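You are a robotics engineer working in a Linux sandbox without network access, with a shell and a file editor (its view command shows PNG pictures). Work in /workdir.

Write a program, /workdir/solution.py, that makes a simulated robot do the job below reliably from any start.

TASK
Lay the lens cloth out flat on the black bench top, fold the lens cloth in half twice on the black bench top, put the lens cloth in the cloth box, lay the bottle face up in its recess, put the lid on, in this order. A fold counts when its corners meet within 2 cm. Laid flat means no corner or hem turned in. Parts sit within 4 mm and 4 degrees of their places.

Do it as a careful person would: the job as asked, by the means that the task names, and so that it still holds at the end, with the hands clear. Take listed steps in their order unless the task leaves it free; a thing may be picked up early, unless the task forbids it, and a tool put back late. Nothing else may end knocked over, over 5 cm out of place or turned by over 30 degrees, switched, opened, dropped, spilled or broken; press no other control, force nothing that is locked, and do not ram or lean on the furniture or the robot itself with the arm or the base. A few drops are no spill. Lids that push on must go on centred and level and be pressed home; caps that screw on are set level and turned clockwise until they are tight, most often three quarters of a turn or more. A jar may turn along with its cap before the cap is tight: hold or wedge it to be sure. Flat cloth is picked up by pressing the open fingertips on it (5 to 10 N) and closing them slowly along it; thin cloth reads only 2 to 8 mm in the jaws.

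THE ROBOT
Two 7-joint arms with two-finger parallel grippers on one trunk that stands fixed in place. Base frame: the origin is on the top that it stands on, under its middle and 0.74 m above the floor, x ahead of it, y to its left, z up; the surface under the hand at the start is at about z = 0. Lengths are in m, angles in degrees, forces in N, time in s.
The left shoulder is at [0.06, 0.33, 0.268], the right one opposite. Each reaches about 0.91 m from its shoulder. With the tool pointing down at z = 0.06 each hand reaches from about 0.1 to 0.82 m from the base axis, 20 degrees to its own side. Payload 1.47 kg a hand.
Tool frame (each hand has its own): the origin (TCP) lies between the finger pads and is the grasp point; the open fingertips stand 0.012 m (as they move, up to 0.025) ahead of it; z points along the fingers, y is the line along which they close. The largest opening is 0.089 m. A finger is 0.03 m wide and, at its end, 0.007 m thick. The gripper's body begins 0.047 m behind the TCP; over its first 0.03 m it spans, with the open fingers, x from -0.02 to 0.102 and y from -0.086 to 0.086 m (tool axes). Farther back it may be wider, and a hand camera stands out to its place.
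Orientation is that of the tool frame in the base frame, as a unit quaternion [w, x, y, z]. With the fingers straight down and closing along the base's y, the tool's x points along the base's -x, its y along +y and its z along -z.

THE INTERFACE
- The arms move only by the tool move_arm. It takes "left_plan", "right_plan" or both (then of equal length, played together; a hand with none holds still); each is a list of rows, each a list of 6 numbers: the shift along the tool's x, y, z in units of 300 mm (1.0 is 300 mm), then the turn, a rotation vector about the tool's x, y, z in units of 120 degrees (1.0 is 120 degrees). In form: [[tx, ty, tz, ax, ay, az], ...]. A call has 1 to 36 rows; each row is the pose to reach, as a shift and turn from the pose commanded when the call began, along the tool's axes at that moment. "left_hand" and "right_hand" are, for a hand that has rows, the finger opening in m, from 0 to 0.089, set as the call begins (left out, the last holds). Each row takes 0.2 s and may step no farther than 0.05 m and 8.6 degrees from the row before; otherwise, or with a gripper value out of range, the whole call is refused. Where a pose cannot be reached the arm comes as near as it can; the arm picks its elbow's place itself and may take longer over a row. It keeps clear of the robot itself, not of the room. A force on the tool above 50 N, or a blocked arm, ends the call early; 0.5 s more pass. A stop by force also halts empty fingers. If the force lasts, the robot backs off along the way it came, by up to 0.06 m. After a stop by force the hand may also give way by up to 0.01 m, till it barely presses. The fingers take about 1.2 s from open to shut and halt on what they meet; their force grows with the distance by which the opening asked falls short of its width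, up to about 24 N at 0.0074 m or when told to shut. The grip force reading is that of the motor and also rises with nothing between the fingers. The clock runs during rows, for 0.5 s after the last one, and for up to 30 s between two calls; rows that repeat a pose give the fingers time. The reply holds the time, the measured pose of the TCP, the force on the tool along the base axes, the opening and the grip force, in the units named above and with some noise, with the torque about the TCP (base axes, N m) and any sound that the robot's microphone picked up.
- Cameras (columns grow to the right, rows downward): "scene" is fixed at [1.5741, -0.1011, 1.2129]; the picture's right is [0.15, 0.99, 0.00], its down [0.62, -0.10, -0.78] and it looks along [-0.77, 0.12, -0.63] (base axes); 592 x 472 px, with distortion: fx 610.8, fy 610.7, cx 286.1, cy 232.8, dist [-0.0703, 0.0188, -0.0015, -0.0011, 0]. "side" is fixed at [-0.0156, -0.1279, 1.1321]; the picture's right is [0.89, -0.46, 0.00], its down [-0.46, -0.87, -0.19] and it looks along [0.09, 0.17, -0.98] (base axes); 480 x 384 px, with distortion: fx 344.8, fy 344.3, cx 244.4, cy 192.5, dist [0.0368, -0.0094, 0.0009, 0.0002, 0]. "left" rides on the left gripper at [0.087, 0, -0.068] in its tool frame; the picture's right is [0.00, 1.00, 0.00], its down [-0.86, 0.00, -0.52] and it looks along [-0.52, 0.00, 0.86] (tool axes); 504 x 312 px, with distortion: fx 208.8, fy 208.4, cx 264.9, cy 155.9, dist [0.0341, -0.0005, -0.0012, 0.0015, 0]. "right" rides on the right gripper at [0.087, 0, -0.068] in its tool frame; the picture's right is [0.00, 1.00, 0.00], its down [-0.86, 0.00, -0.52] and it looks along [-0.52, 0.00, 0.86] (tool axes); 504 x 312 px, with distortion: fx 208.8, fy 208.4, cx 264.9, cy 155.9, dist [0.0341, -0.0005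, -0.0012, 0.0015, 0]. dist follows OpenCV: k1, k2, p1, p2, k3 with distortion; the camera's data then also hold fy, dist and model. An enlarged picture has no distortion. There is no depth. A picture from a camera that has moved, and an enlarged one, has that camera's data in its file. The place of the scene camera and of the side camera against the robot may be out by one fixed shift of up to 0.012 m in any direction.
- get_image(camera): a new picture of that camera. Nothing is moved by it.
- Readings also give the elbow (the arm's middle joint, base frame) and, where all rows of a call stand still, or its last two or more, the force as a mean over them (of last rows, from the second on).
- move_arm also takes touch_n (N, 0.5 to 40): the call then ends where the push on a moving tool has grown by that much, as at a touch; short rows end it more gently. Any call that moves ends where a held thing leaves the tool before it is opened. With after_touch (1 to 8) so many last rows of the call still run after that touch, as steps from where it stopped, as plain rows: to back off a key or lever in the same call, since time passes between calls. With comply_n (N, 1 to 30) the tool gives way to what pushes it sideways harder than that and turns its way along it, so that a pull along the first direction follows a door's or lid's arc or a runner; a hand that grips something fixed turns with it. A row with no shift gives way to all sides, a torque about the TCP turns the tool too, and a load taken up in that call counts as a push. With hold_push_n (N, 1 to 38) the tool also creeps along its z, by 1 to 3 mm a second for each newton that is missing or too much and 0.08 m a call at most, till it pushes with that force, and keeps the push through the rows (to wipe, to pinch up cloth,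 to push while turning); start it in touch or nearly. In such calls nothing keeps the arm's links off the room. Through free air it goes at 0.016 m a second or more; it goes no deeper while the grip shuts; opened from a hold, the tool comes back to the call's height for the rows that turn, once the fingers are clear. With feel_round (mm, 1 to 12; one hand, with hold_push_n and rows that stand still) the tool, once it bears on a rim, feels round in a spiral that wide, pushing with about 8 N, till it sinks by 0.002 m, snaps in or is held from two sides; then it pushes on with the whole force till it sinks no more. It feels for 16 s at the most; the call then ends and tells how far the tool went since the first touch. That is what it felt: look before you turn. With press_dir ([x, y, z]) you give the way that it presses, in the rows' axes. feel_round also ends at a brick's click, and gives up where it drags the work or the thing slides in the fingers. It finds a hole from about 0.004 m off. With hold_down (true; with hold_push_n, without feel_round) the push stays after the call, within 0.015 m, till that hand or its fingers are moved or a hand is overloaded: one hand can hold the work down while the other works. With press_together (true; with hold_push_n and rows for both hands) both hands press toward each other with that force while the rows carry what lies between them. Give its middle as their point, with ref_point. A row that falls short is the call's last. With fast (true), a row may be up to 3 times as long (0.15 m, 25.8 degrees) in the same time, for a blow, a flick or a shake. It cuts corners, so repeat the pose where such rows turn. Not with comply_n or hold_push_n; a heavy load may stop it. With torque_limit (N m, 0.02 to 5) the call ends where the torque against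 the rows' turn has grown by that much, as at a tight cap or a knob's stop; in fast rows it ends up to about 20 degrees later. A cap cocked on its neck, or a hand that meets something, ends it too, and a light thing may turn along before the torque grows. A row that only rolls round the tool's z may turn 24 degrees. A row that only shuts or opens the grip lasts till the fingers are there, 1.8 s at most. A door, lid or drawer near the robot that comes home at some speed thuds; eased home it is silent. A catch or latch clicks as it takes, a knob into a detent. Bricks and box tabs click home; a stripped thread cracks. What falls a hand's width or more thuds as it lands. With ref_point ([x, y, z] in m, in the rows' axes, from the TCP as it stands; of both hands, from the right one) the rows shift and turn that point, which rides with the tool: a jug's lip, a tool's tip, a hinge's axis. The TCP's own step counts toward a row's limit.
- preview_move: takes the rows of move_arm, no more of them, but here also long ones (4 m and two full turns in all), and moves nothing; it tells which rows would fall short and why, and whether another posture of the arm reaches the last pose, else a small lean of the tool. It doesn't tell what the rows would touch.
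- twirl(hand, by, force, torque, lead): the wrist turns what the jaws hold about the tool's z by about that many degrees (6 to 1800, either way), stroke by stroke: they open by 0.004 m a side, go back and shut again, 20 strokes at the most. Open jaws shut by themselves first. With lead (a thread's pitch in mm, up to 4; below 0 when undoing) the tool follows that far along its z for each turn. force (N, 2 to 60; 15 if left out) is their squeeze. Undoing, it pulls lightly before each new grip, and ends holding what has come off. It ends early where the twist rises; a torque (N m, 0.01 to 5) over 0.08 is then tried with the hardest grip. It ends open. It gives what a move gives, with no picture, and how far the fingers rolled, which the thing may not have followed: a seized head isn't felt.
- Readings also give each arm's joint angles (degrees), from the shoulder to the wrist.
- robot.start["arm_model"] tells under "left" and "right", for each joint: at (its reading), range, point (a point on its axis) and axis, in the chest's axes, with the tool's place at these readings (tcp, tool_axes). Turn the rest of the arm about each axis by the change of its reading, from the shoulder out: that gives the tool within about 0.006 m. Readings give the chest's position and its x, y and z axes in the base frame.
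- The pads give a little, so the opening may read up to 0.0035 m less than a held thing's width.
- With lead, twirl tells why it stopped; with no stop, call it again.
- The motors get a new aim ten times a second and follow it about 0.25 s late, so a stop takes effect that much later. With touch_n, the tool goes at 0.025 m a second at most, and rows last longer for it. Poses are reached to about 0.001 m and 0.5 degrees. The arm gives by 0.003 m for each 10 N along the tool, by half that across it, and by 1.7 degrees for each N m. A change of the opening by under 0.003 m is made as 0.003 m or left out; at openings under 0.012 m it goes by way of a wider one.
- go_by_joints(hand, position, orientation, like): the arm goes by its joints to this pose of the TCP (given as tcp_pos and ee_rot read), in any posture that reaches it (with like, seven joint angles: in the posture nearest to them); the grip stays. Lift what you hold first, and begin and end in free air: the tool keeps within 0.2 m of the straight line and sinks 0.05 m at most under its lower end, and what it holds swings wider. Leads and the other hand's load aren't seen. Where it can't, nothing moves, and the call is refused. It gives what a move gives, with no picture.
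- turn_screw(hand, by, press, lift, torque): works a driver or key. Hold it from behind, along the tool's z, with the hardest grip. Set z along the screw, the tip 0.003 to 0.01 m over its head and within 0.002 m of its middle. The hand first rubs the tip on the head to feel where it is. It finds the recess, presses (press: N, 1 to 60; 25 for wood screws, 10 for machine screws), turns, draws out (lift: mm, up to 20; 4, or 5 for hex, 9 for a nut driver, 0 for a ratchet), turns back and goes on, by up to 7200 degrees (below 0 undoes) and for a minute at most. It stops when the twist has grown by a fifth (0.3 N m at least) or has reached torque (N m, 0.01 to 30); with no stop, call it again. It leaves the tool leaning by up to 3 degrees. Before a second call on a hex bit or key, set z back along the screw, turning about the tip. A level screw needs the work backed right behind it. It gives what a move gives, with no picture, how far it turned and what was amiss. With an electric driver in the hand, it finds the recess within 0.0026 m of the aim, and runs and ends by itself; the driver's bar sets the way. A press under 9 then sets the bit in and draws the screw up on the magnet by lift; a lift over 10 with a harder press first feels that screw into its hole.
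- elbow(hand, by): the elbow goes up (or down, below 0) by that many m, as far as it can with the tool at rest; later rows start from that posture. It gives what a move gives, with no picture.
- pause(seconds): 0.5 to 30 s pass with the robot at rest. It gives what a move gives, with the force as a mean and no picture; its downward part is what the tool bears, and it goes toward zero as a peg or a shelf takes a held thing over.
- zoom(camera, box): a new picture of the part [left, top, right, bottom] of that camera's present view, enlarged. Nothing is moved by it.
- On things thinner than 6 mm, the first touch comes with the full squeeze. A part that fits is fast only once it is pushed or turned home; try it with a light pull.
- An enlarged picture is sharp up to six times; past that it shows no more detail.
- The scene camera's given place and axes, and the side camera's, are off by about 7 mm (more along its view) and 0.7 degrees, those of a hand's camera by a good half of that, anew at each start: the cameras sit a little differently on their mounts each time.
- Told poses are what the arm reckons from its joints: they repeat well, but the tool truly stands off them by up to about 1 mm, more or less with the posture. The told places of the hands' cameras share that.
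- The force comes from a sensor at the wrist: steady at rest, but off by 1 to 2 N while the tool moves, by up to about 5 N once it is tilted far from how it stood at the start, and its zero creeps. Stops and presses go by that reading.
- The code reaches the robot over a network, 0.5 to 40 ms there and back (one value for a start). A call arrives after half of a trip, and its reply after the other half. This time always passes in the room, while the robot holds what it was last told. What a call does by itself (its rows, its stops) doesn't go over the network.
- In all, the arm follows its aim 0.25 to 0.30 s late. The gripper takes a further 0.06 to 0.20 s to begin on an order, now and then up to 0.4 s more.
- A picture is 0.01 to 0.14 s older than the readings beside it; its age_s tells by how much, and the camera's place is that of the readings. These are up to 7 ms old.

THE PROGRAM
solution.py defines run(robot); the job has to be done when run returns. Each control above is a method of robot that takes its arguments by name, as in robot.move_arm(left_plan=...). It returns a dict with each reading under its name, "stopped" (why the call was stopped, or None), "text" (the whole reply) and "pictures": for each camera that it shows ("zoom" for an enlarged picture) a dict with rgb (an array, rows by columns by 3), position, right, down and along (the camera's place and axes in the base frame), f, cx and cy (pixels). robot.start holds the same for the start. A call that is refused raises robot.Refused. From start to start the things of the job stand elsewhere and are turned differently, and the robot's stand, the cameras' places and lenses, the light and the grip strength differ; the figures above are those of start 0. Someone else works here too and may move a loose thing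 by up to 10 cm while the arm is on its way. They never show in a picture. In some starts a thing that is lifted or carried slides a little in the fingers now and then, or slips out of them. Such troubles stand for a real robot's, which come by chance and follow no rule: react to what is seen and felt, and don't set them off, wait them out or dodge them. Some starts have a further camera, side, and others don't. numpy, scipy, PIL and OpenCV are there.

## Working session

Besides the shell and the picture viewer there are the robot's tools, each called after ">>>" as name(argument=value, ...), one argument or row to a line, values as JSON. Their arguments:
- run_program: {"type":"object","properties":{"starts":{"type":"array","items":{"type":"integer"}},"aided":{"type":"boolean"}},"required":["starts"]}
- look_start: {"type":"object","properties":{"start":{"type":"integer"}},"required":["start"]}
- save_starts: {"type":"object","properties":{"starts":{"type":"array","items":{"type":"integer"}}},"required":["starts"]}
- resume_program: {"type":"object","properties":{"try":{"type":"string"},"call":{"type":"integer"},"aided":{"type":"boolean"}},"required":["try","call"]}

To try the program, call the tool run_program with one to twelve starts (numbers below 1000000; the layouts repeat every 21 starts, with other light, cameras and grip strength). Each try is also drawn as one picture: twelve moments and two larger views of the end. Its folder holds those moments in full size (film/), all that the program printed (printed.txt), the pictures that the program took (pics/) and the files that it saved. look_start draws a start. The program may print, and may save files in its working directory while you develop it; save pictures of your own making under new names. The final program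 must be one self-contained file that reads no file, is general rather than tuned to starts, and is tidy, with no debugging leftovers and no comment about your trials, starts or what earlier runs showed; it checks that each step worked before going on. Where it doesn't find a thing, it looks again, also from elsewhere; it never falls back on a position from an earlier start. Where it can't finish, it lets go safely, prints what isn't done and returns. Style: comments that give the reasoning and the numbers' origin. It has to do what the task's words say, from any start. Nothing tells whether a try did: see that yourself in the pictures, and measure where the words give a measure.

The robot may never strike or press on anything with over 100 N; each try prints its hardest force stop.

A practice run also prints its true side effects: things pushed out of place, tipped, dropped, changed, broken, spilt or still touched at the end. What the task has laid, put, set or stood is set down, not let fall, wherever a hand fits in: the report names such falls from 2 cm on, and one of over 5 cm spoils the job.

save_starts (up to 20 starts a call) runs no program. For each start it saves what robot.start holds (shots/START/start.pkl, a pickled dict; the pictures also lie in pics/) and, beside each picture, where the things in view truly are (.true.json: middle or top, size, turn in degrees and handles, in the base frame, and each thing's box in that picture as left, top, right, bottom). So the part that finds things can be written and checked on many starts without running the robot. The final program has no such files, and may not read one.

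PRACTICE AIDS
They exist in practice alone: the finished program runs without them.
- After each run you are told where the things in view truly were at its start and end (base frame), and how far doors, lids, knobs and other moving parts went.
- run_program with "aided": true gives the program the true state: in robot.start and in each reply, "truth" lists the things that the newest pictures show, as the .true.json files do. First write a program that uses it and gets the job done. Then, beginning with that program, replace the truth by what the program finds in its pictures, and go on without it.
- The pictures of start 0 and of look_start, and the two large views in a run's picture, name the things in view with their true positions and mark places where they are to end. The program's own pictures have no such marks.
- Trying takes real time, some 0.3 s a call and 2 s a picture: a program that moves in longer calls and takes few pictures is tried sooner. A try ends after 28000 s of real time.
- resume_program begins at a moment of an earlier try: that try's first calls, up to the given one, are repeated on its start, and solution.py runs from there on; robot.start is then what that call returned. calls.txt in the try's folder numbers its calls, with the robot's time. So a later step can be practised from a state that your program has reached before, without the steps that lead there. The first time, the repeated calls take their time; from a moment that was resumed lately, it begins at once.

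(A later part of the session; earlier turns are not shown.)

View /workdir/tmp/m.png

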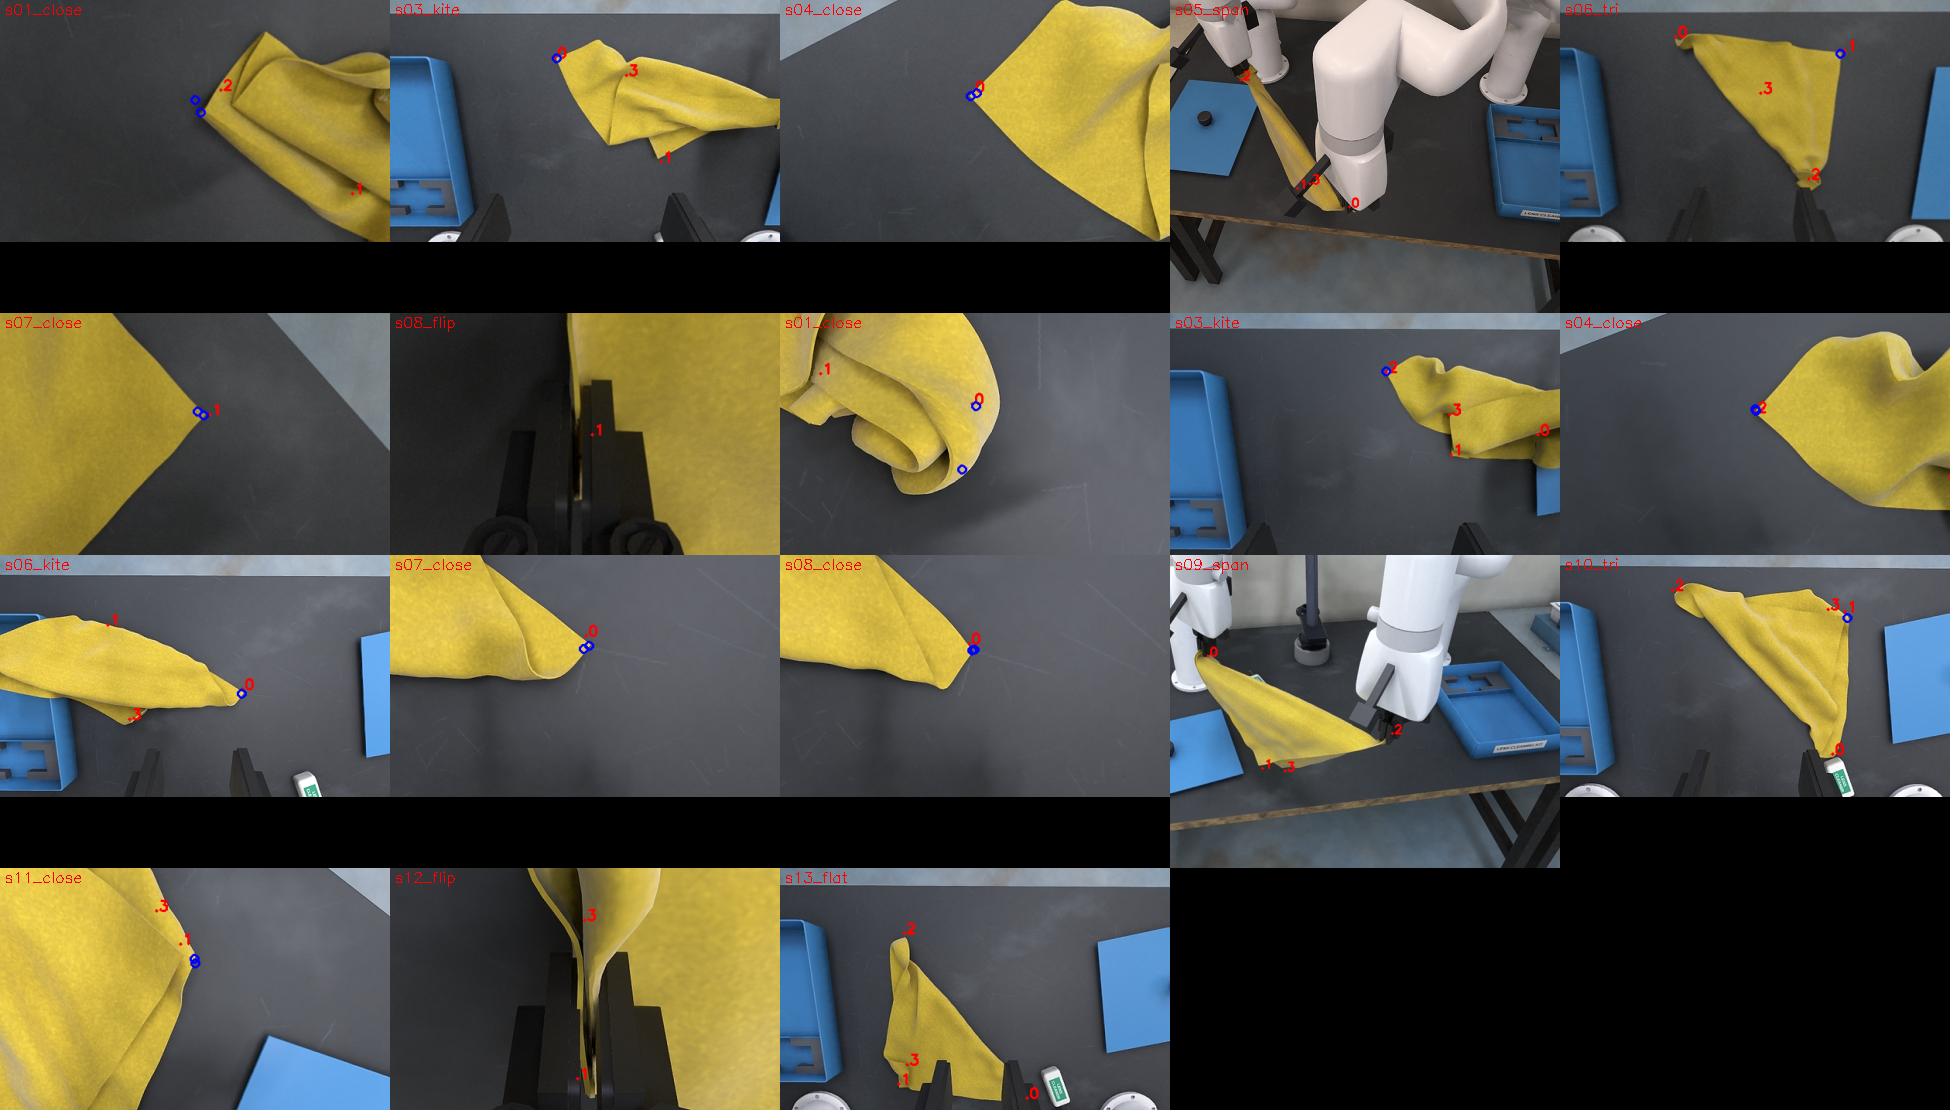

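```bash
cd /workdir && cat mk.sh && cat src/10_geometry.py && cat src/20_arm.py
```

```text
#!/bin/bash
cat src/10_geometry.py src/20_arm.py dev/devlog.py dev/vis0.py dev/common.py $1 > solution.py
import cv2
import numpy as np
from scipy.optimize import least_squares
from scipy.spatial.transform import Rotation as Rot

HANDS = ("left", "right")
SIDE = {"left": 1, "right": -1}


class Trouble(Exception):
    """A step did not go as meant; the caller looks again and starts it anew."""


# ----------------------------------------------------------------- geometry
def unit(v):
    v = np.asarray(v, float)
    return v / max(np.linalg.norm(v), 1e-12)


def dist(a, b):
    return float(np.linalg.norm(np.subtract(a, b)))


def towards(deg):
    return np.array([np.cos(np.radians(deg)), np.sin(np.radians(deg))])


def bearing(v):
    return float(np.degrees(np.arctan2(v[1], v[0])))


def wrap(deg, period=360):
    return (deg + period / 2) % period - period / 2


def left_of(v):
    return np.array([-v[1], v[0]])


def other(hand):
    return "left" if hand == "right" else "right"


def pose(xy, z, yaw=0.0, lean=(0.0, 0.0)):
    """A hand pose [x, y, z, yaw, lean x, lean y]. The fingers point down, the camera
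    (tool +x) stands out towards yaw, and the wrist leans by |lean| degrees along lean.
    Unlike quaternions these numbers can be blended without crossing the wrist's stop."""
    return np.array([xy[0], xy[1], z, yaw, lean[0], lean[1]], float)


def rotation(q):
    return (Rot.from_rotvec([-q[5], q[4], 0], degrees=True)
            * Rot.from_euler("xz", [180, q[3]], degrees=True))


def pose_of(position, rot):
    up = -rot.apply([0, 0, 1])
    lean = unit(up[:2]) * np.degrees(np.arctan2(np.hypot(up[0], up[1]), up[2]))
    upright = Rot.from_rotvec([lean[1], -lean[0], 0], degrees=True) * rot
    return np.r_[position, bearing(upright.apply([1, 0, 0])), lean]


def raised(q, z):
    return np.r_[q[:2], z, q[3:]]


# --------------------------------------------------------------------- arms
# The wall stands right behind the bench. An upper arm that leans back meets it when
# its top end comes to x = -0.13 or so.
WALL_X = -0.11
ARM_GAP = 0.012
# The hand as balls (x, y, z, radius in the tool frame): fingers, linkage, body, wrist, camera.
HAND_BALLS = np.array([[0, 0, 0, .03], [0, .04, -.055, .035], [0, -.04, -.055, .035],
                       [0, 0, -.10, .058], [0, 0, -.17, .048], [0, 0, -.247, .052],
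                       [.087, 0, -.068, .028]])


class Arm:
    """One arm's kinematics. The controller keeps the arms neither off the wall nor safely
    off each other, so every move is played through on this model first."""

    def __init__(self, hand, model, chest):
        self.hand = hand
        self.at = np.array(model["at"])
        self.limits = np.array(model["range"])
        self.points = np.array(model["point"]) + chest
        self.axes = np.array([unit(a) for a in model["axis"]])
        self.tcp = np.array(model["tcp"]) + chest
        self.tool = np.array(model["tool_axes"]).T
        self.shoulder = self.points[0]
        self.upper = dist(self.points[3], self.points[1])
        self.fore = dist(self.points[4], self.points[3])
        self.hand_length = (self.tcp - self.points[5]) @ self.tool[:, 2]
        self.wrist_offset = dist(self.tcp - self.hand_length * self.tool[:, 2], self.points[5])
        # the elbow joint sits beside the upper arm's axis, by this angle
        self.elbow_skew = np.degrees(np.arctan2(dist(self.points[3], self.points[2]),
                                                dist(self.points[2], self.points[1])))

    def forward(self, joints):
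        turns = Rot.from_rotvec(self.axes * np.radians(joints - self.at)[:, None]).as_matrix()
        rot, shift, points, axes = np.eye(3), np.zeros(3), [], []
        for point, axis, turn in zip(self.points, self.axes, turns):
            points.append(rot @ point + shift)
            axes.append(rot @ axis)
            shift = shift + rot @ (point - turn @ point)
            rot = rot @ turn
        return rot @ self.tcp + shift, rot @ self.tool, np.array(points), np.array(axes)

    def follow(self, joints, q):
        """The joints after a short step to q: the controller takes the least joint motion."""
        goal = rotation(q).as_matrix()
        for _ in range(3):
            tcp, rot, points, axes = self.forward(joints)
            miss = np.r_[q[:3] - tcp, Rot.from_matrix(goal @ rot.T).as_rotvec()]
            jac = np.vstack([np.cross(axes, tcp - points).T, axes.T])
            joints = joints + np.degrees(jac.T @ np.linalg.solve(jac @ jac.T + 1e-5 * np.eye(6), miss))
        return joints

    def plain(self, q):
        """Rough joints for q in the plain posture: elbow up, wrist at mid-range."""
        return np.array([-SIDE[self.hand] * self.heading(q), -10, 0, 115, 0, 70, 0])

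    def posture(self, q):
        joints = self.plain(q)
        start = pose_of(*self._frame(joints))
        start[3], goal = self.yaw_near(q, start[3]), np.r_[q[:3], self.yaw_near(q, q[3]), q[4:]]
        for t in np.linspace(0.25, 1, 4):
            joints = self.follow(joints, start + (goal - start) * t)
        return joints

    def _frame(self, joints):
        tcp, rot = self.forward(joints)[:2]
        return tcp, Rot.from_matrix(rot)

    def balls(self, joints):
        tcp, rot, points, _ = self.forward(joints)
        top, elbow, wrist = points[2], points[3], points[4]
        arm = ([np.r_[self.shoulder - [0, 0, z], .07] for z in (0, .08, .16, .24)]
               + [np.r_[self.shoulder + (top - self.shoulder) * t, .06] for t in (.3, .6, .9)]
               + [np.r_[elbow + (wrist - elbow) * t, .06] for t in (0, .25, .5, .75, 1)])
        return np.vstack([arm, np.c_[tcp + HAND_BALLS[:, :3] @ rot.T, HAND_BALLS[:, 3]]])

    def heading(self, xy):
        return bearing(np.asarray(xy)[:2] - self.shoulder[:2])

    def radius(self, xy):
        return dist(np.asarray(xy)[:2], self.shoulder[:2])

    def yaw_near(self, xy, yaw, period=360):
        """The wrist is at mid-range with the camera pointing away from the shoulder."""
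        return self.heading(xy) + wrap(yaw - self.heading(xy), period)

    def strain(self, q, leans):
        """How far the arm is from an easy posture at q with each of these leans (0: easy):
        it must be neither stretched, nor folded shut, nor lean back towards the wall."""
        up = Rot.from_rotvec(np.c_[-leans[:, 1], leans[:, 0], 0 * leans[:, 0]], degrees=True).apply([0, 0, 1])
        flange = q[:3] + self.hand_length * up - self.shoulder
        out = np.r_[towards(self.heading(q)), 0]
        across = out - (up @ out)[:, None] * up
        wrist = flange - self.wrist_offset * across / np.linalg.norm(across, axis=1)[:, None]
        span = np.linalg.norm(wrist, axis=1)
        opening = np.arccos(np.clip((self.upper ** 2 + span ** 2 - self.fore ** 2) / (2 * self.upper * span), -1, 1))
        back = np.degrees(np.arctan2(wrist[:, 2], np.hypot(wrist[:, 0], wrist[:, 1])) + opening) - 90 + self.elbow_skew
        return (np.maximum(span - (self.upper + self.fore - 0.022), 0) + np.maximum(0.155 - span, 0)
                + np.maximum(back - 28, 0) * 0.005)

    def eased(self, q):
        """q with the least further lean, to or from the shoulder, that makes it an easy pose."""
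        extra = np.array(sorted(np.arange(-50, 50.5, 0.5), key=abs))
        leans = q[4:] + extra[:, None] * towards(self.heading(q))
        return np.r_[q[:4], leans[np.argmin(self.strain(q, leans))]]

    def reaches(self, xy, z=0.03):
        """Whether the hand can work upright there."""
        return self.strain(pose(xy, z), np.zeros((1, 2)))[0] < 0.012


class Arms:
    """Checked motion of both arms."""

    def __init__(self, robot):
        self.robot = robot
        self.now = robot.start
        chest = np.array(robot.start["chest position"])
        self.arm = {h: Arm(h, robot.start["arm_model"][h], chest) for h in HANDS}

    def frame(self, hand):
        w, x, y, z = self.now[hand + "_ee_rot"]
        return np.array(self.now[hand + "_tcp_pos"]), Rot.from_quat([x, y, z, w])

    def at(self, hand):
        q = pose_of(*self.frame(hand))
        q[3] = self.arm[hand].yaw_near(q, q[3])
        return q

    def joints(self, hand):
        return np.array(self.now[hand + "_joint angles"], float)

    def opening(self, hand):
        return self.now[hand + "_gripper_width"]

    def force(self, hand):
        return np.array(self.now[hand + "_force"])

    def _rows(self, ways, step, turn, exact):
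        """Poses, one per row, along the straight ways of one or both hands, in step."""
        fine = {h: [self.at(h)] for h in ways}
        for leg in zip(*ways.values()):
            goals = {h: np.r_[q[:3], self.arm[h].yaw_near(q, q[3]), q[4:]] for h, q in zip(ways, leg)}
            starts = {h: fine[h][-1] for h in ways}
            count = max(max(dist(goals[h][:3], starts[h][:3]) / step, dist(goals[h][3:], starts[h][3:]) / turn)
                        for h in ways)
            count = max(1, int(np.ceil(count)))
            for h in ways:
                fine[h] += [starts[h] + (goals[h] - starts[h]) * (i + 1) / count for i in range(count)]
        if exact:
            return {h: fine[h][1:] for h in ways}
        fine = {h: fine[h][:1] + [self.arm[h].eased(q) for q in fine[h][1:]] for h in ways}
        rows = {h: [] for h in ways}
        for i in range(1, len(next(iter(fine.values())))):
            parts = max(1, int(np.ceil(max(dist(fine[h][i][3:], fine[h][i - 1][3:]) for h in ways) / turn - 1e-6)))
            for h in ways:
                rows[h] += [fine[h][i - 1] + (fine[h][i] - fine[h][i - 1]) * (k + 1) / parts for k in range(parts)]
        return rows

    def gap(self, joints):
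        a, b = (self.arm[h].balls(joints[h]) for h in HANDS)
        return (np.linalg.norm(a[:, None, :3] - b[None, :, :3], axis=2) - a[:, None, 3] - b[None, :, 3]).min()

    def room(self, poses):
        """The gap between the arms if they stood at these poses with their elbows up."""
        return self.gap({h: self.arm[h].posture(poses[h]) if h in poses else self.joints(h) for h in HANDS})

    def _safe_rows(self, rows):
        """How many of these rows may be played, and what speaks against the next."""
        joints = {h: self.joints(h) for h in HANDS}

        def back(h):
            return self.arm[h].forward(joints[h])[2][2, 0]

        # a move out of a tight place is fine as long as it makes nothing worse
        least_gap = min(ARM_GAP, self.gap(joints) - 0.002)
        least_x = {h: min(WALL_X, back(h) - 0.003) for h in rows}
        count = 0
        for row in zip(*rows.values()):
            for h, q in zip(rows, row):
                arm = self.arm[h]
                joints[h] = arm.follow(joints[h], q)
                if (joints[h] < arm.limits[:, 0] - 3).any() or (joints[h] > arm.limits[:, 1] + 3).any():
                    return count, f"the {h} arm cannot reach that way"
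                if back(h) < least_x[h]:
                    return count, f"the {h} arm would meet the wall"
            if self.gap(joints) < least_gap:
                return count, "the arms would meet"
            count += 1
        return count, None

    def _play(self, rows, options):
        plans = {}
        for h in rows:
            origin, rot = self.frame(h)
            plans[h + "_plan"] = [[*(rot.inv().apply(q[:3] - origin) / 0.3),
                                   *((rot.inv() * rotation(q)).as_rotvec(degrees=True) / 120)] for q in rows[h]]
        self.now = self.robot.move_arm(**plans, **options)
        if self.now["stopped"] and "as much as was asked" not in self.now["stopped"]:
            raise Trouble(self.now["stopped"])
        if "out of reach" in self.now["text"] and not self.now["stopped"]:
            for h in rows:
                if dist(self.at(h)[:3], rows[h][-1][:3]) > 0.008:
                    raise Trouble(f"the {h} hand fell short of its goal")
        return bool(self.now["stopped"])

    def move(self, ways, grip=None, step=0.045, fast=False, exact=False, rest=0, **options):
        """Moves the hands through their waypoints ({hand: pose or list of poses}).
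        exact: no lean is added. rest: so many further rows stand still at the end.
        Returns whether a touch that was asked for ended the move."""
        ways = {h: np.atleast_2d(way) for h, way in ways.items()}
        # a row may step 0.05 m and 8.6 degrees, a fast row three times that
        step, turn = (0.10, 20) if fast else (step, 7.5)
        rows = {h: r + r[-1:] * rest for h, r in self._rows(ways, step, turn, exact).items()}
        if fast:
            options["fast"] = True
        if grip is not None:
            options.update({h + "_hand": grip for h in ways})
        righted = False
        while all(rows.values()):
            count, why = self._safe_rows({h: r[:36] for h, r in rows.items()})
            if count == 0 and righted:
                raise Trouble(why)
            if count and self._play({h: r[:count] for h, r in rows.items()}, options):
                return True
            rows = {h: r[count:] for h, r in rows.items()}
            righted = why is not None
            if righted:
                self._right_elbows()
        return False

    def _right_elbows(self):
        """The elbows drift sideways as the hands move; upright they have most room."""
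        for h in HANDS:
            if abs(self.joints(h)[2]) > 8:
                if self.at(h)[2] > 0.09:  # by the joints the tool strays a little, so only in free air
                    self.unwind(h, self.at(h))
                else:
                    self.now = self.robot.elbow(hand=h, by=0.1)

    def grip(self, hands, opening, **options):
        self.move({h: self.at(h) for h in hands}, grip=opening, exact=True, **options)

    def rise(self, hands, z, **options):
        self.move({h: raised(self.at(h), max(z, self.at(h)[2])) for h in hands}, **options)

    def unwind(self, hand, q):
        """Goes to q by the joints, into the plain posture."""
        x, y, z, w = rotation(q).as_quat()
        self.now = self.robot.go_by_joints(hand=hand, position=list(q[:3]), orientation=[w, x, y, z],
                                           like=list(self.arm[hand].plain(q)))
```

```bash
cd /workdir && cat dev/devlog.py dev/vis0.py dev/common.py dev/exp2.py; ls dev runs | head -100
```

```text
# ---- development only
import time, pickle, builtins
np.set_printoptions(precision=3, suppress=True, linewidth=200)
_log=open('log.txt','w',buffering=1)
def log(*a): builtins.print(*a,file=_log)
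class Spy:
    def __init__(s,robot):
        s._r=robot; s.start=dict(robot.start); s.Refused=robot.Refused; s.t0=time.time(); s.n=0; s.truth={}; s.k=0; s.t=0
        if 'arm_model' not in s.start:
            s.start['arm_model']=ARM_MODEL
        s._truth(s.start)
    def _truth(s,r):
        for t in r.get('truth') or []:
            if 'centre' in t: s.truth[t['name']]=t
    def __getattr__(s,name):
        def call(**kw):
            r=getattr(s._r,name)(**kw); s.n+=1; s._truth(r); s.t=r.get('time',s.t)
            hs=[h for h in HANDS if h+'_plan' in kw or kw.get('hand')==h]
            log('[#%d %.0fs real %.0f] %s'%(s.n,s.t,time.time()-s.t0,name),{k:(len(v) if k.endswith('plan') else v) for k,v in kw.items() if k not in('position','orientation','like','hand')})
            if name!='preview_move':
              for h in hs:
                w,x,y,z=r[h+'_ee_rot']
                log('    ',h,pose_of(r[h+'_tcp_pos'],Rot.from_quat([x,y,z,w])),'F',r[h+'_force'],'w',r[h+'_gripper_width'],r[h+'_grip_force'],'j',[int(x) for x in r[h+'_joint angles']])
            extra=[l for l in r['text'].split('\n') if not l.startswith(('time:','left_','right_','chest','left joints allow','right joints allow','stops so far','hardest press'))]
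            if extra and hs: log('   !!',extra)
            return r
        return call
    def cloth(s):
        t=s.truth.get('lens cloth')
        if t: log('   cloth',t['own_corners'],t['lies_open'],'top',t['top_z'])
        return t
    def keep(s,name,pic,marks=(),z=0.):
        t=s.cloth(); im=pic['rgb'].copy()
        if t:
            for i,u in enumerate(project(pic,t['own_corners'])):
                if np.abs(u).max()<3000:
                    cv2.putText(im,str(i),(int(u[0])+3,int(u[1])),0,0.6,(255,0,0),2); cv2.circle(im,(int(u[0]),int(u[1])),2,(255,0,0),-1)
        for m in marks:
            u=project(pic,[m[0],m[1],z]); cv2.circle(im,(int(u[0]),int(u[1])),5,(0,0,255),2)
        s.k+=1; log('   keep s%02d_%s'%(s.k,name))
        cv2.imwrite('s%02d_%s.png'%(s.k,name),im[:,:,::-1])
        pickle.dump((pic,dict(s.truth)),open('s%02d_%s.pkl'%(s.k,name),'wb'))
ARM_MODEL= {'left': {'at': [69.17, -42.2, -40.83, 129.87, -26.18, 85.11, -141.07], 'range': [[-175.0, 175.0], [-116.0, 118.0], [-175.0, 175.0], [-3.0, 181.0], [-175.0, 175.0], [-95.0, 178.0], [-175.0, 175.0]], 'point': [[0.06, 0.33, 0.0], [0.06, 0.33, 0.0], [-0.01, 0.514, 0.2171], [0.0326, 0.4987, 0.2438], [0.3241, 0.3071, 0.284], [0.3241, 0.3071, 0.284], [0.3833, 0.2593, 0.1871]], 'axis': [[0.0, 0.0, -1.0], [0.9347, 0.3555, 0.0], [0.2388, -0.6278, -0.7408], [0.535, 0.7217, -0.4392], [-0.7751, 0.6262, 0.0848], [0.6285, 0.7778, 0.0004], [-0.0006, -0.0001, 1.0]], 'slides': [False, False, False, False, False, False, False], 'tcp': [0.3833, 0.2593, 0.0373], 'tool_axes': [[-1.0, 0.0002, -0.0006], [0.0002, 1.0, 0.0001], [0.0006, 0.0001, -1.0]]}, 'right': {'at': [50.14, -17.7, -12.27, 114.66, -3.75, 82.61, -141.08], 'range': [[-175.0, 175.0], [-116.0, 118.0], [-175.0, 175.0], [-3.0, 181.0], [-175.0, 175.0], [-95.0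, 178.0], [-175.0, 175.0]], 'point': [[0.06, -0.33, 0.0], [0.06, -0.33, 0.0], [0.0029, -0.3984, 0.2792], [0.0428, -0.368, 0.2948], [0.318, -0.1524, 0.3278], [0.318, -0.1524, 0.3278], [0.3772, -0.1046, 0.2308]], 'axis': [[0.0, 0.0, 1.0], [-0.7676, 0.641, 0.0], [-0.1948, -0.2333, 0.9527], [-0.6202, 0.7817, 0.0646], [0.7718, 0.6229, -0.1276], [-0.6281, 0.7781, -0.0003], [0.001, 0.0004, -1.0]], 'slides': [False, False, False, False, False, False, False], 'tcp': [0.3774, -0.1045, 0.081], 'tool_axes': [[-1.0, 0.0002, -0.001], [0.0002, 1.0, 0.0004], [0.001, 0.0004, -1.0]]}}
def project(pic,X):
    d=(np.asarray(X,float)-pic['position'])@np.array([pic['right'],pic['down'],pic['along']]).T
    z=np.maximum(d[...,2],1e-6); x=d[...,0]/z; y=d[...,1]/z
    if 'dist' in pic:
        k1,k2,p1,p2,k3=pic['dist']; r2=np.minimum(x*x+y*y,4); g=1+r2*(k1+r2*(k2+r2*k3))
        x,y=x*g+2*p1*x*y+p2*(r2+2*x*x), y*g+p1*(r2+2*y*y)+2*p2*x*y
    return np.stack([pic['cx']+pic['f']*x,pic['cy']+pic.get('fy',pic['f'])*y],-1)
def rays(pic,uv):
    uv=np.asarray(uv,float).reshape(-1,2)
    if 'dist' in pic:
        K=np.array([[pic['f'],0,pic['cx']],[0,pic['fy'],pic['cy']],[0,0,1.]])
        n=cv2.undistortPoints(uv[:,None],K,np.array(pic['dist'],float))[:,0]
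    else: n=(uv-[pic['cx'],pic['cy']])/pic['f']
    return np.c_[n,np.ones(len(n))]@np.array([pic['right'],pic['down'],pic['along']])
def onplane(pic,uv,z):
    d=rays(pic,uv); return (pic['position']+d*((z-pic['position'][2])/d[:,2])[:,None])[:,:2]
def yellow(rgb):
    f=cv2.GaussianBlur(rgb,(0,0),0.8).astype(np.float32); r,g,b_=f[...,0],f[...,1],f[...,2]
    return ((np.minimum(r,g)-b_>0.3*np.maximum(r,g)+6)&(g>0.68*r)&(g<1.25*r)).astype(np.uint8)
def outline(pic,z=0.002):
    m=yellow(pic['rgb']); cs,_=cv2.findContours(m,cv2.RETR_EXTERNAL,cv2.CHAIN_APPROX_NONE)
    c=max(cs,key=cv2.contourArea)[:,0]; o=onplane(pic,c,z)
    o=np.vstack([o,o[:1]]); s=np.r_[0,np.cumsum(np.linalg.norm(np.diff(o,axis=0),axis=1))]
    t=np.arange(0,s[-1],0.001); o=np.c_[np.interp(t,s,o[:,0]),np.interp(t,s,o[:,1])]
    if cv2.contourArea(o.astype(np.float32),True)<0: o=o[::-1]
    return o
def corner_at(o,i,k=25):
    a=o[(i-k)%len(o)]-o[i]; c=o[(i+k)%len(o)]-o[i]
    return unit(unit(a)+unit(c)), np.degrees(np.arccos(np.clip(unit(a)@unit(c),-1,1)))

def look(A,cam,Pt,rad):
    r=A.robot
    if not hasattr(A,'cams'): A.cams={}
    if cam not in A.cams: A.cams[cam]=r.start['pictures'].get(cam) or r.get_image(camera=cam)['pictures'][cam]
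    pic=A.cams[cam]
    if cam in HANDS:
        p,R=A.frame(cam); c=p+R.apply([0.087,0,-0.068]); ax=R.apply([[0,1,0],[-.857,0,-.516],[-.516,0,.857]])
    else: c=pic['position']; ax=np.array([pic['right'],pic['down'],pic['along']])
    d=ax@(np.array(Pt)-c); u=pic['cx']+pic['f']*d[0]/d[2]; v=pic['cy']+pic['f']*d[1]/d[2]; q=pic['f']*rad/d[2]
    H,W=pic['rgb'].shape[:2]
    return r.zoom(camera=cam,box=[int(x) for x in [max(0,u-q),max(0,v-q),min(W,u+q),min(H,v+q)]])['pictures']['zoom']
def viewpose(A,h,c,H=0.40,yaw=0.):
    # camera axis a little beyond c; lean as far forward as the arm's ease allows
    for lean in range(-19,20,2):
        q=pose((0,0),0,yaw,lean*towards(yaw))
        off=H*np.tan(np.radians(lean+19))
        q[:3]=np.r_[np.array(c[:2])+off*towards(yaw),H]-rotation(q).apply([0.087,0,-0.068])
        if A.arm[h].strain(q,q[None,4:])[0]==0: break
    return q
def top(A,h,c,H=0.40,also={},box=[70,0,460,210]):
    A.move({h:viewpose(A,h,c,H),**also},fast=True)
    return A.robot.zoom(camera=h,box=box)['pictures']['zoom']
def run(robot):
    try: main(robot)
    except Exception as e:
        import traceback; log(traceback.format_exc()); print('EXC',repr(e)[:100])
def tips(A,h,name):
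    A.robot.keep(name,A.robot.zoom(camera=h,box=[185,150,345,250])['pictures']['zoom'])
def park(h): return pose((0.42,0.45*SIDE[h]),0.26,0)
def calm(f,*a,**k):
    try: f(*a,**k)
    except Trouble as e:
        if 'held thing' not in str(e): raise
        log('spurious'); return False
    return True
def pinch(A,spots,w=0.05,push=8,name=None):
    q={h:pose(xy,0.0255-(w-0.04)*0.1,A.arm[h].yaw_near(xy,d+90,180)) for h,(xy,d) in spots.items()}; hs=list(q)
    A.move({h:raised(q[h],0.10) for h in q},grip=w,fast=True)
    A.move(q)
    calm(A.grip,hs,w,rest=2,hold_push_n=push)
    if name:
        for h in hs: tips(A,h,name)
    for k in (0.03,0.014,0.0):
        if not calm(A.grip,hs,k,hold_push_n=push): calm(A.grip,hs,k,hold_push_n=push)
    weak=[h for h in hs if A.now[h+'_grip_force']<12 and A.opening(h)>0.001]
    if weak:
        calm(A.grip,weak,0.009); calm(A.grip,weak,0.0)
    calm(A.rise,hs,0.05)
    log('PINCH',[(A.opening(h),A.now[h+'_grip_force']) for h in hs])
    return all(A.opening(h)>0.001 for h in hs)
def closeup(A,h,T,u):
    # camera straight above the tip
    yaw=A.arm[h].yaw_near(T,bearing(u)+90,180)
    q=pose(T-0.075*towards(yaw),0.13,yaw,-8*towards(yaw))
    A.move({h:q},fast=True,grip=0.05)
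    pic=look(A,h,(T[0],T[1],0),0.09); o=outline(pic)
    near=np.flatnonzero(np.linalg.norm(o-T,axis=1)<0.04)
    if not len(near): return None
    i=near[np.argmax(-(o[near]-T)@u)]
    A.robot.keep('close',pic,[T,o[i]])
    return o[i],corner_at(o,i,20)[0]
def take(A,h,T,u):
    for bite,w in ((0.016,0.04),(0.022,0.05),(0.025,0.07),(0.035,0.06)):
        T,u=closeup(A,h,T,u) or (T,u)
        if pinch(A,{h:(T+bite*u,bearing(u))},w): return True
        release(A,h)
    raise Trouble('no pinch')
def release(A,*hs):
    A.grip(hs,0.04); A.rise(hs,0.13,fast=True)
def both(x,z,s,yc,yaw=45): return dict(left=pose((x,yc+s),z,yaw),right=pose((x,yc-s),z,-yaw))
def seq(*ds): return {h:[d[h] for d in ds] for h in HANDS}
def cdist(A,h):
    t=A.robot.truth['lens cloth']; return np.linalg.norm(np.array(t['own_corners'])-A.at(h)[:3],axis=1).round(3)

def wipe(A,outs,w=0.03,z=0.029,d=0.05):
    hs=list(outs)
    A.grip(hs,w)
    A.move({h:[raised(A.at(h),z),raised(A.at(h),z)+np.r_[d*outs[h],0,0,0,0]] for h in hs},step=0.02)
    A.rise(hs,0.12,fast=True)
def tighten(A,x,z,s,ys,yaw):
    out=[]
    for k in range(25):
        A.move(both(x,z,s,ys,yaw),rest=2)
        f=(A.now['right_mean force'][1]-A.now['left_mean force'][1])/2
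        out.append((round(2*s,3),round(f,1)))
        if k and f-out[0][1]>0.8: break
        s+=0.005
    log('TIGHT',out); return s
def main(robot):
    r=Spy(robot); A=Arms(r)
    t=r.cloth(); m=np.array(t['centre'][:2]); yb=r.truth['cloth box']['centre'][1]-0.35
    A.unwind('right',pose((0.40,-0.28),0.28,15))
    A.unwind('left',park('left'))
    yc=min(0.05,yb+0.05); h='right'
    pic=top(A,'right',m,0.32); o=outline(pic); c=o.mean(0)
    sc=[np.linalg.norm(o[i]-c)-0.001*corner_at(o,i,15)[1]-(0 if A.arm['right'].reaches(o[i]) and A.arm['left'].radius(o[i])>0.23 and o[i,0]>0.15 else 1) for i in range(len(o))]
    i=int(np.argmax(sc)); u,a=corner_at(o,i); T=o[i]
    take(A,h,T,u)
    for it in range(4):
        g=other(h); sg=SIDE[h]
        hang=pose((0.37,yc-sg*0.17),0.46,0)
        A.move({h:[raised(A.at(h),0.12),hang]}); r.keep('hang',look(A,'scene',(0.36,hang[1],0.27),0.28)); d0=cdist(A,h)
        A.move({h:[pose((0.37,yc+sg*0.05),0.32,0),pose((0.37,yc+sg*0.21),0.17,0),pose((0.37,yc+sg*0.31),0.095,0)]})
        pic=top(A,g,(0.36,yc),0.38); o=outline(pic); P=A.at(h)[:2]
        d=np.linalg.norm(o-P,axis=1); i=int(np.argmax(d)); T=o[i]; u,a=corner_at(o,i)
        print(d0,'len %.3f angle %.0f'%(d[i],a)); r.keep('kite',pic,[T])
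        take(A,g,T,u)
        if d0.max()>0.395: break
        A.grip([h],0.04); A.rise([h],0.16,fast=True); A.move({h:park(h)},fast=True); h=g
    else: return
    ys=min(0,yb+0.06); C=np.array([0.34,ys])
    e=towards(45 if ys>-0.03 else 135); n=-left_of(e)   # e: right hand to left hand, n: towards the apex
    def pair(ahead,z,s):
        return {k:pose(C+ahead*n+SIDE[k]*s*e,z,bearing(n)) for k in HANDS}
    A.move(seq({k:raised(A.at(k),0.14) for k in HANDS},pair(0.19,0.29,0.15)))
    s=0.15; out=[]
    for k in range(12):
        s+=0.01 if s<0.17 else 0.005
        A.move(pair(0.19,0.29,s),rest=2)
        f=(np.array(A.now['right_mean force'])-A.now['left_mean force'])[:2]@e/2; out.append((round(2*s,3),round(float(f),1)))
        if f-out[0][1]>0.4: break
    log('TIGHT',out); s-=0.005
    r.keep('span',look(A,'scene',(0.46,ys,0.2),0.28)); print('diag',round(2*s,3),cdist(A,'left'),cdist(A,'right'))
    A.move(seq(pair(0.19,0.25,s),pair(0.08,0.15,s),pair(0.02,0.07,s),pair(0,0.035,s)))
    A.grip(HANDS,0.05); A.rise(HANDS,0.13,fast=True)
    h='right' if n[1]<0 else 'left'; g=other(h)
    pic=top(A,h,C,0.40,{g:park(g)}); o=outline(pic)
    i=int(np.argmax(o@n)); T=o[i]; u,a=corner_at(o,i); r.keep('tri',pic,[T])
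    take(A,h,T,u)
    q=A.at(h); depth=(T-C)@n-(o@n).min()+C@n
    E=q[:2]-2*(depth-0.018)*n
    A.move({h:[pose(q[:2]+(E-q[:2])*(1-np.cos(t))/2,0.035+0.13*np.sin(t),q[3]) for t in np.linspace(0.4,np.pi,7)]})
    tips(A,h,'flip')
    wipe(A,{h:-n})
    pic=top(A,h,C,0.42); r.keep('flat',pic)
    print(r.cloth()['lies_open'])
dev:
base0.py
base1.py
base2.py
common.py
devlog.py
exp.py
exp2.py
exp3.py
k2.py
kin.py
mont.py
t1.py
vis0.py

runs:
003_start0
004_start0
005_start19
006_start0
006_start19
006_start3
007_start1
007_start14
007_start19
007_start2
007_start5
007_start8
008_start1
008_start14
008_start19
008_start2
008_start20
008_start3
008_start5
008_start7
009_start1
009_start14
009_start19
009_start2
009_start20
009_start5
010_start1
010_start14
010_start19
010_start2
010_start20
010_start5
011_start5
012_start5
013_start1
013_start14
013_start19
013_start2
013_start5
013_start8
014_start1
014_start14
014_start19
014_start2
014_start5
014_start8
015_start0
015_start1
015_start14
015_start19
015_start2
015_start5
016_start5
017_start0
017_start1
017_start14
017_start19
017_start2
017_start5
018_start1
018_start14
018_start19
018_start2
018_start20
018_start5
019_start1
019_start14
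019_start19
019_start2
019_start20
019_start5
```

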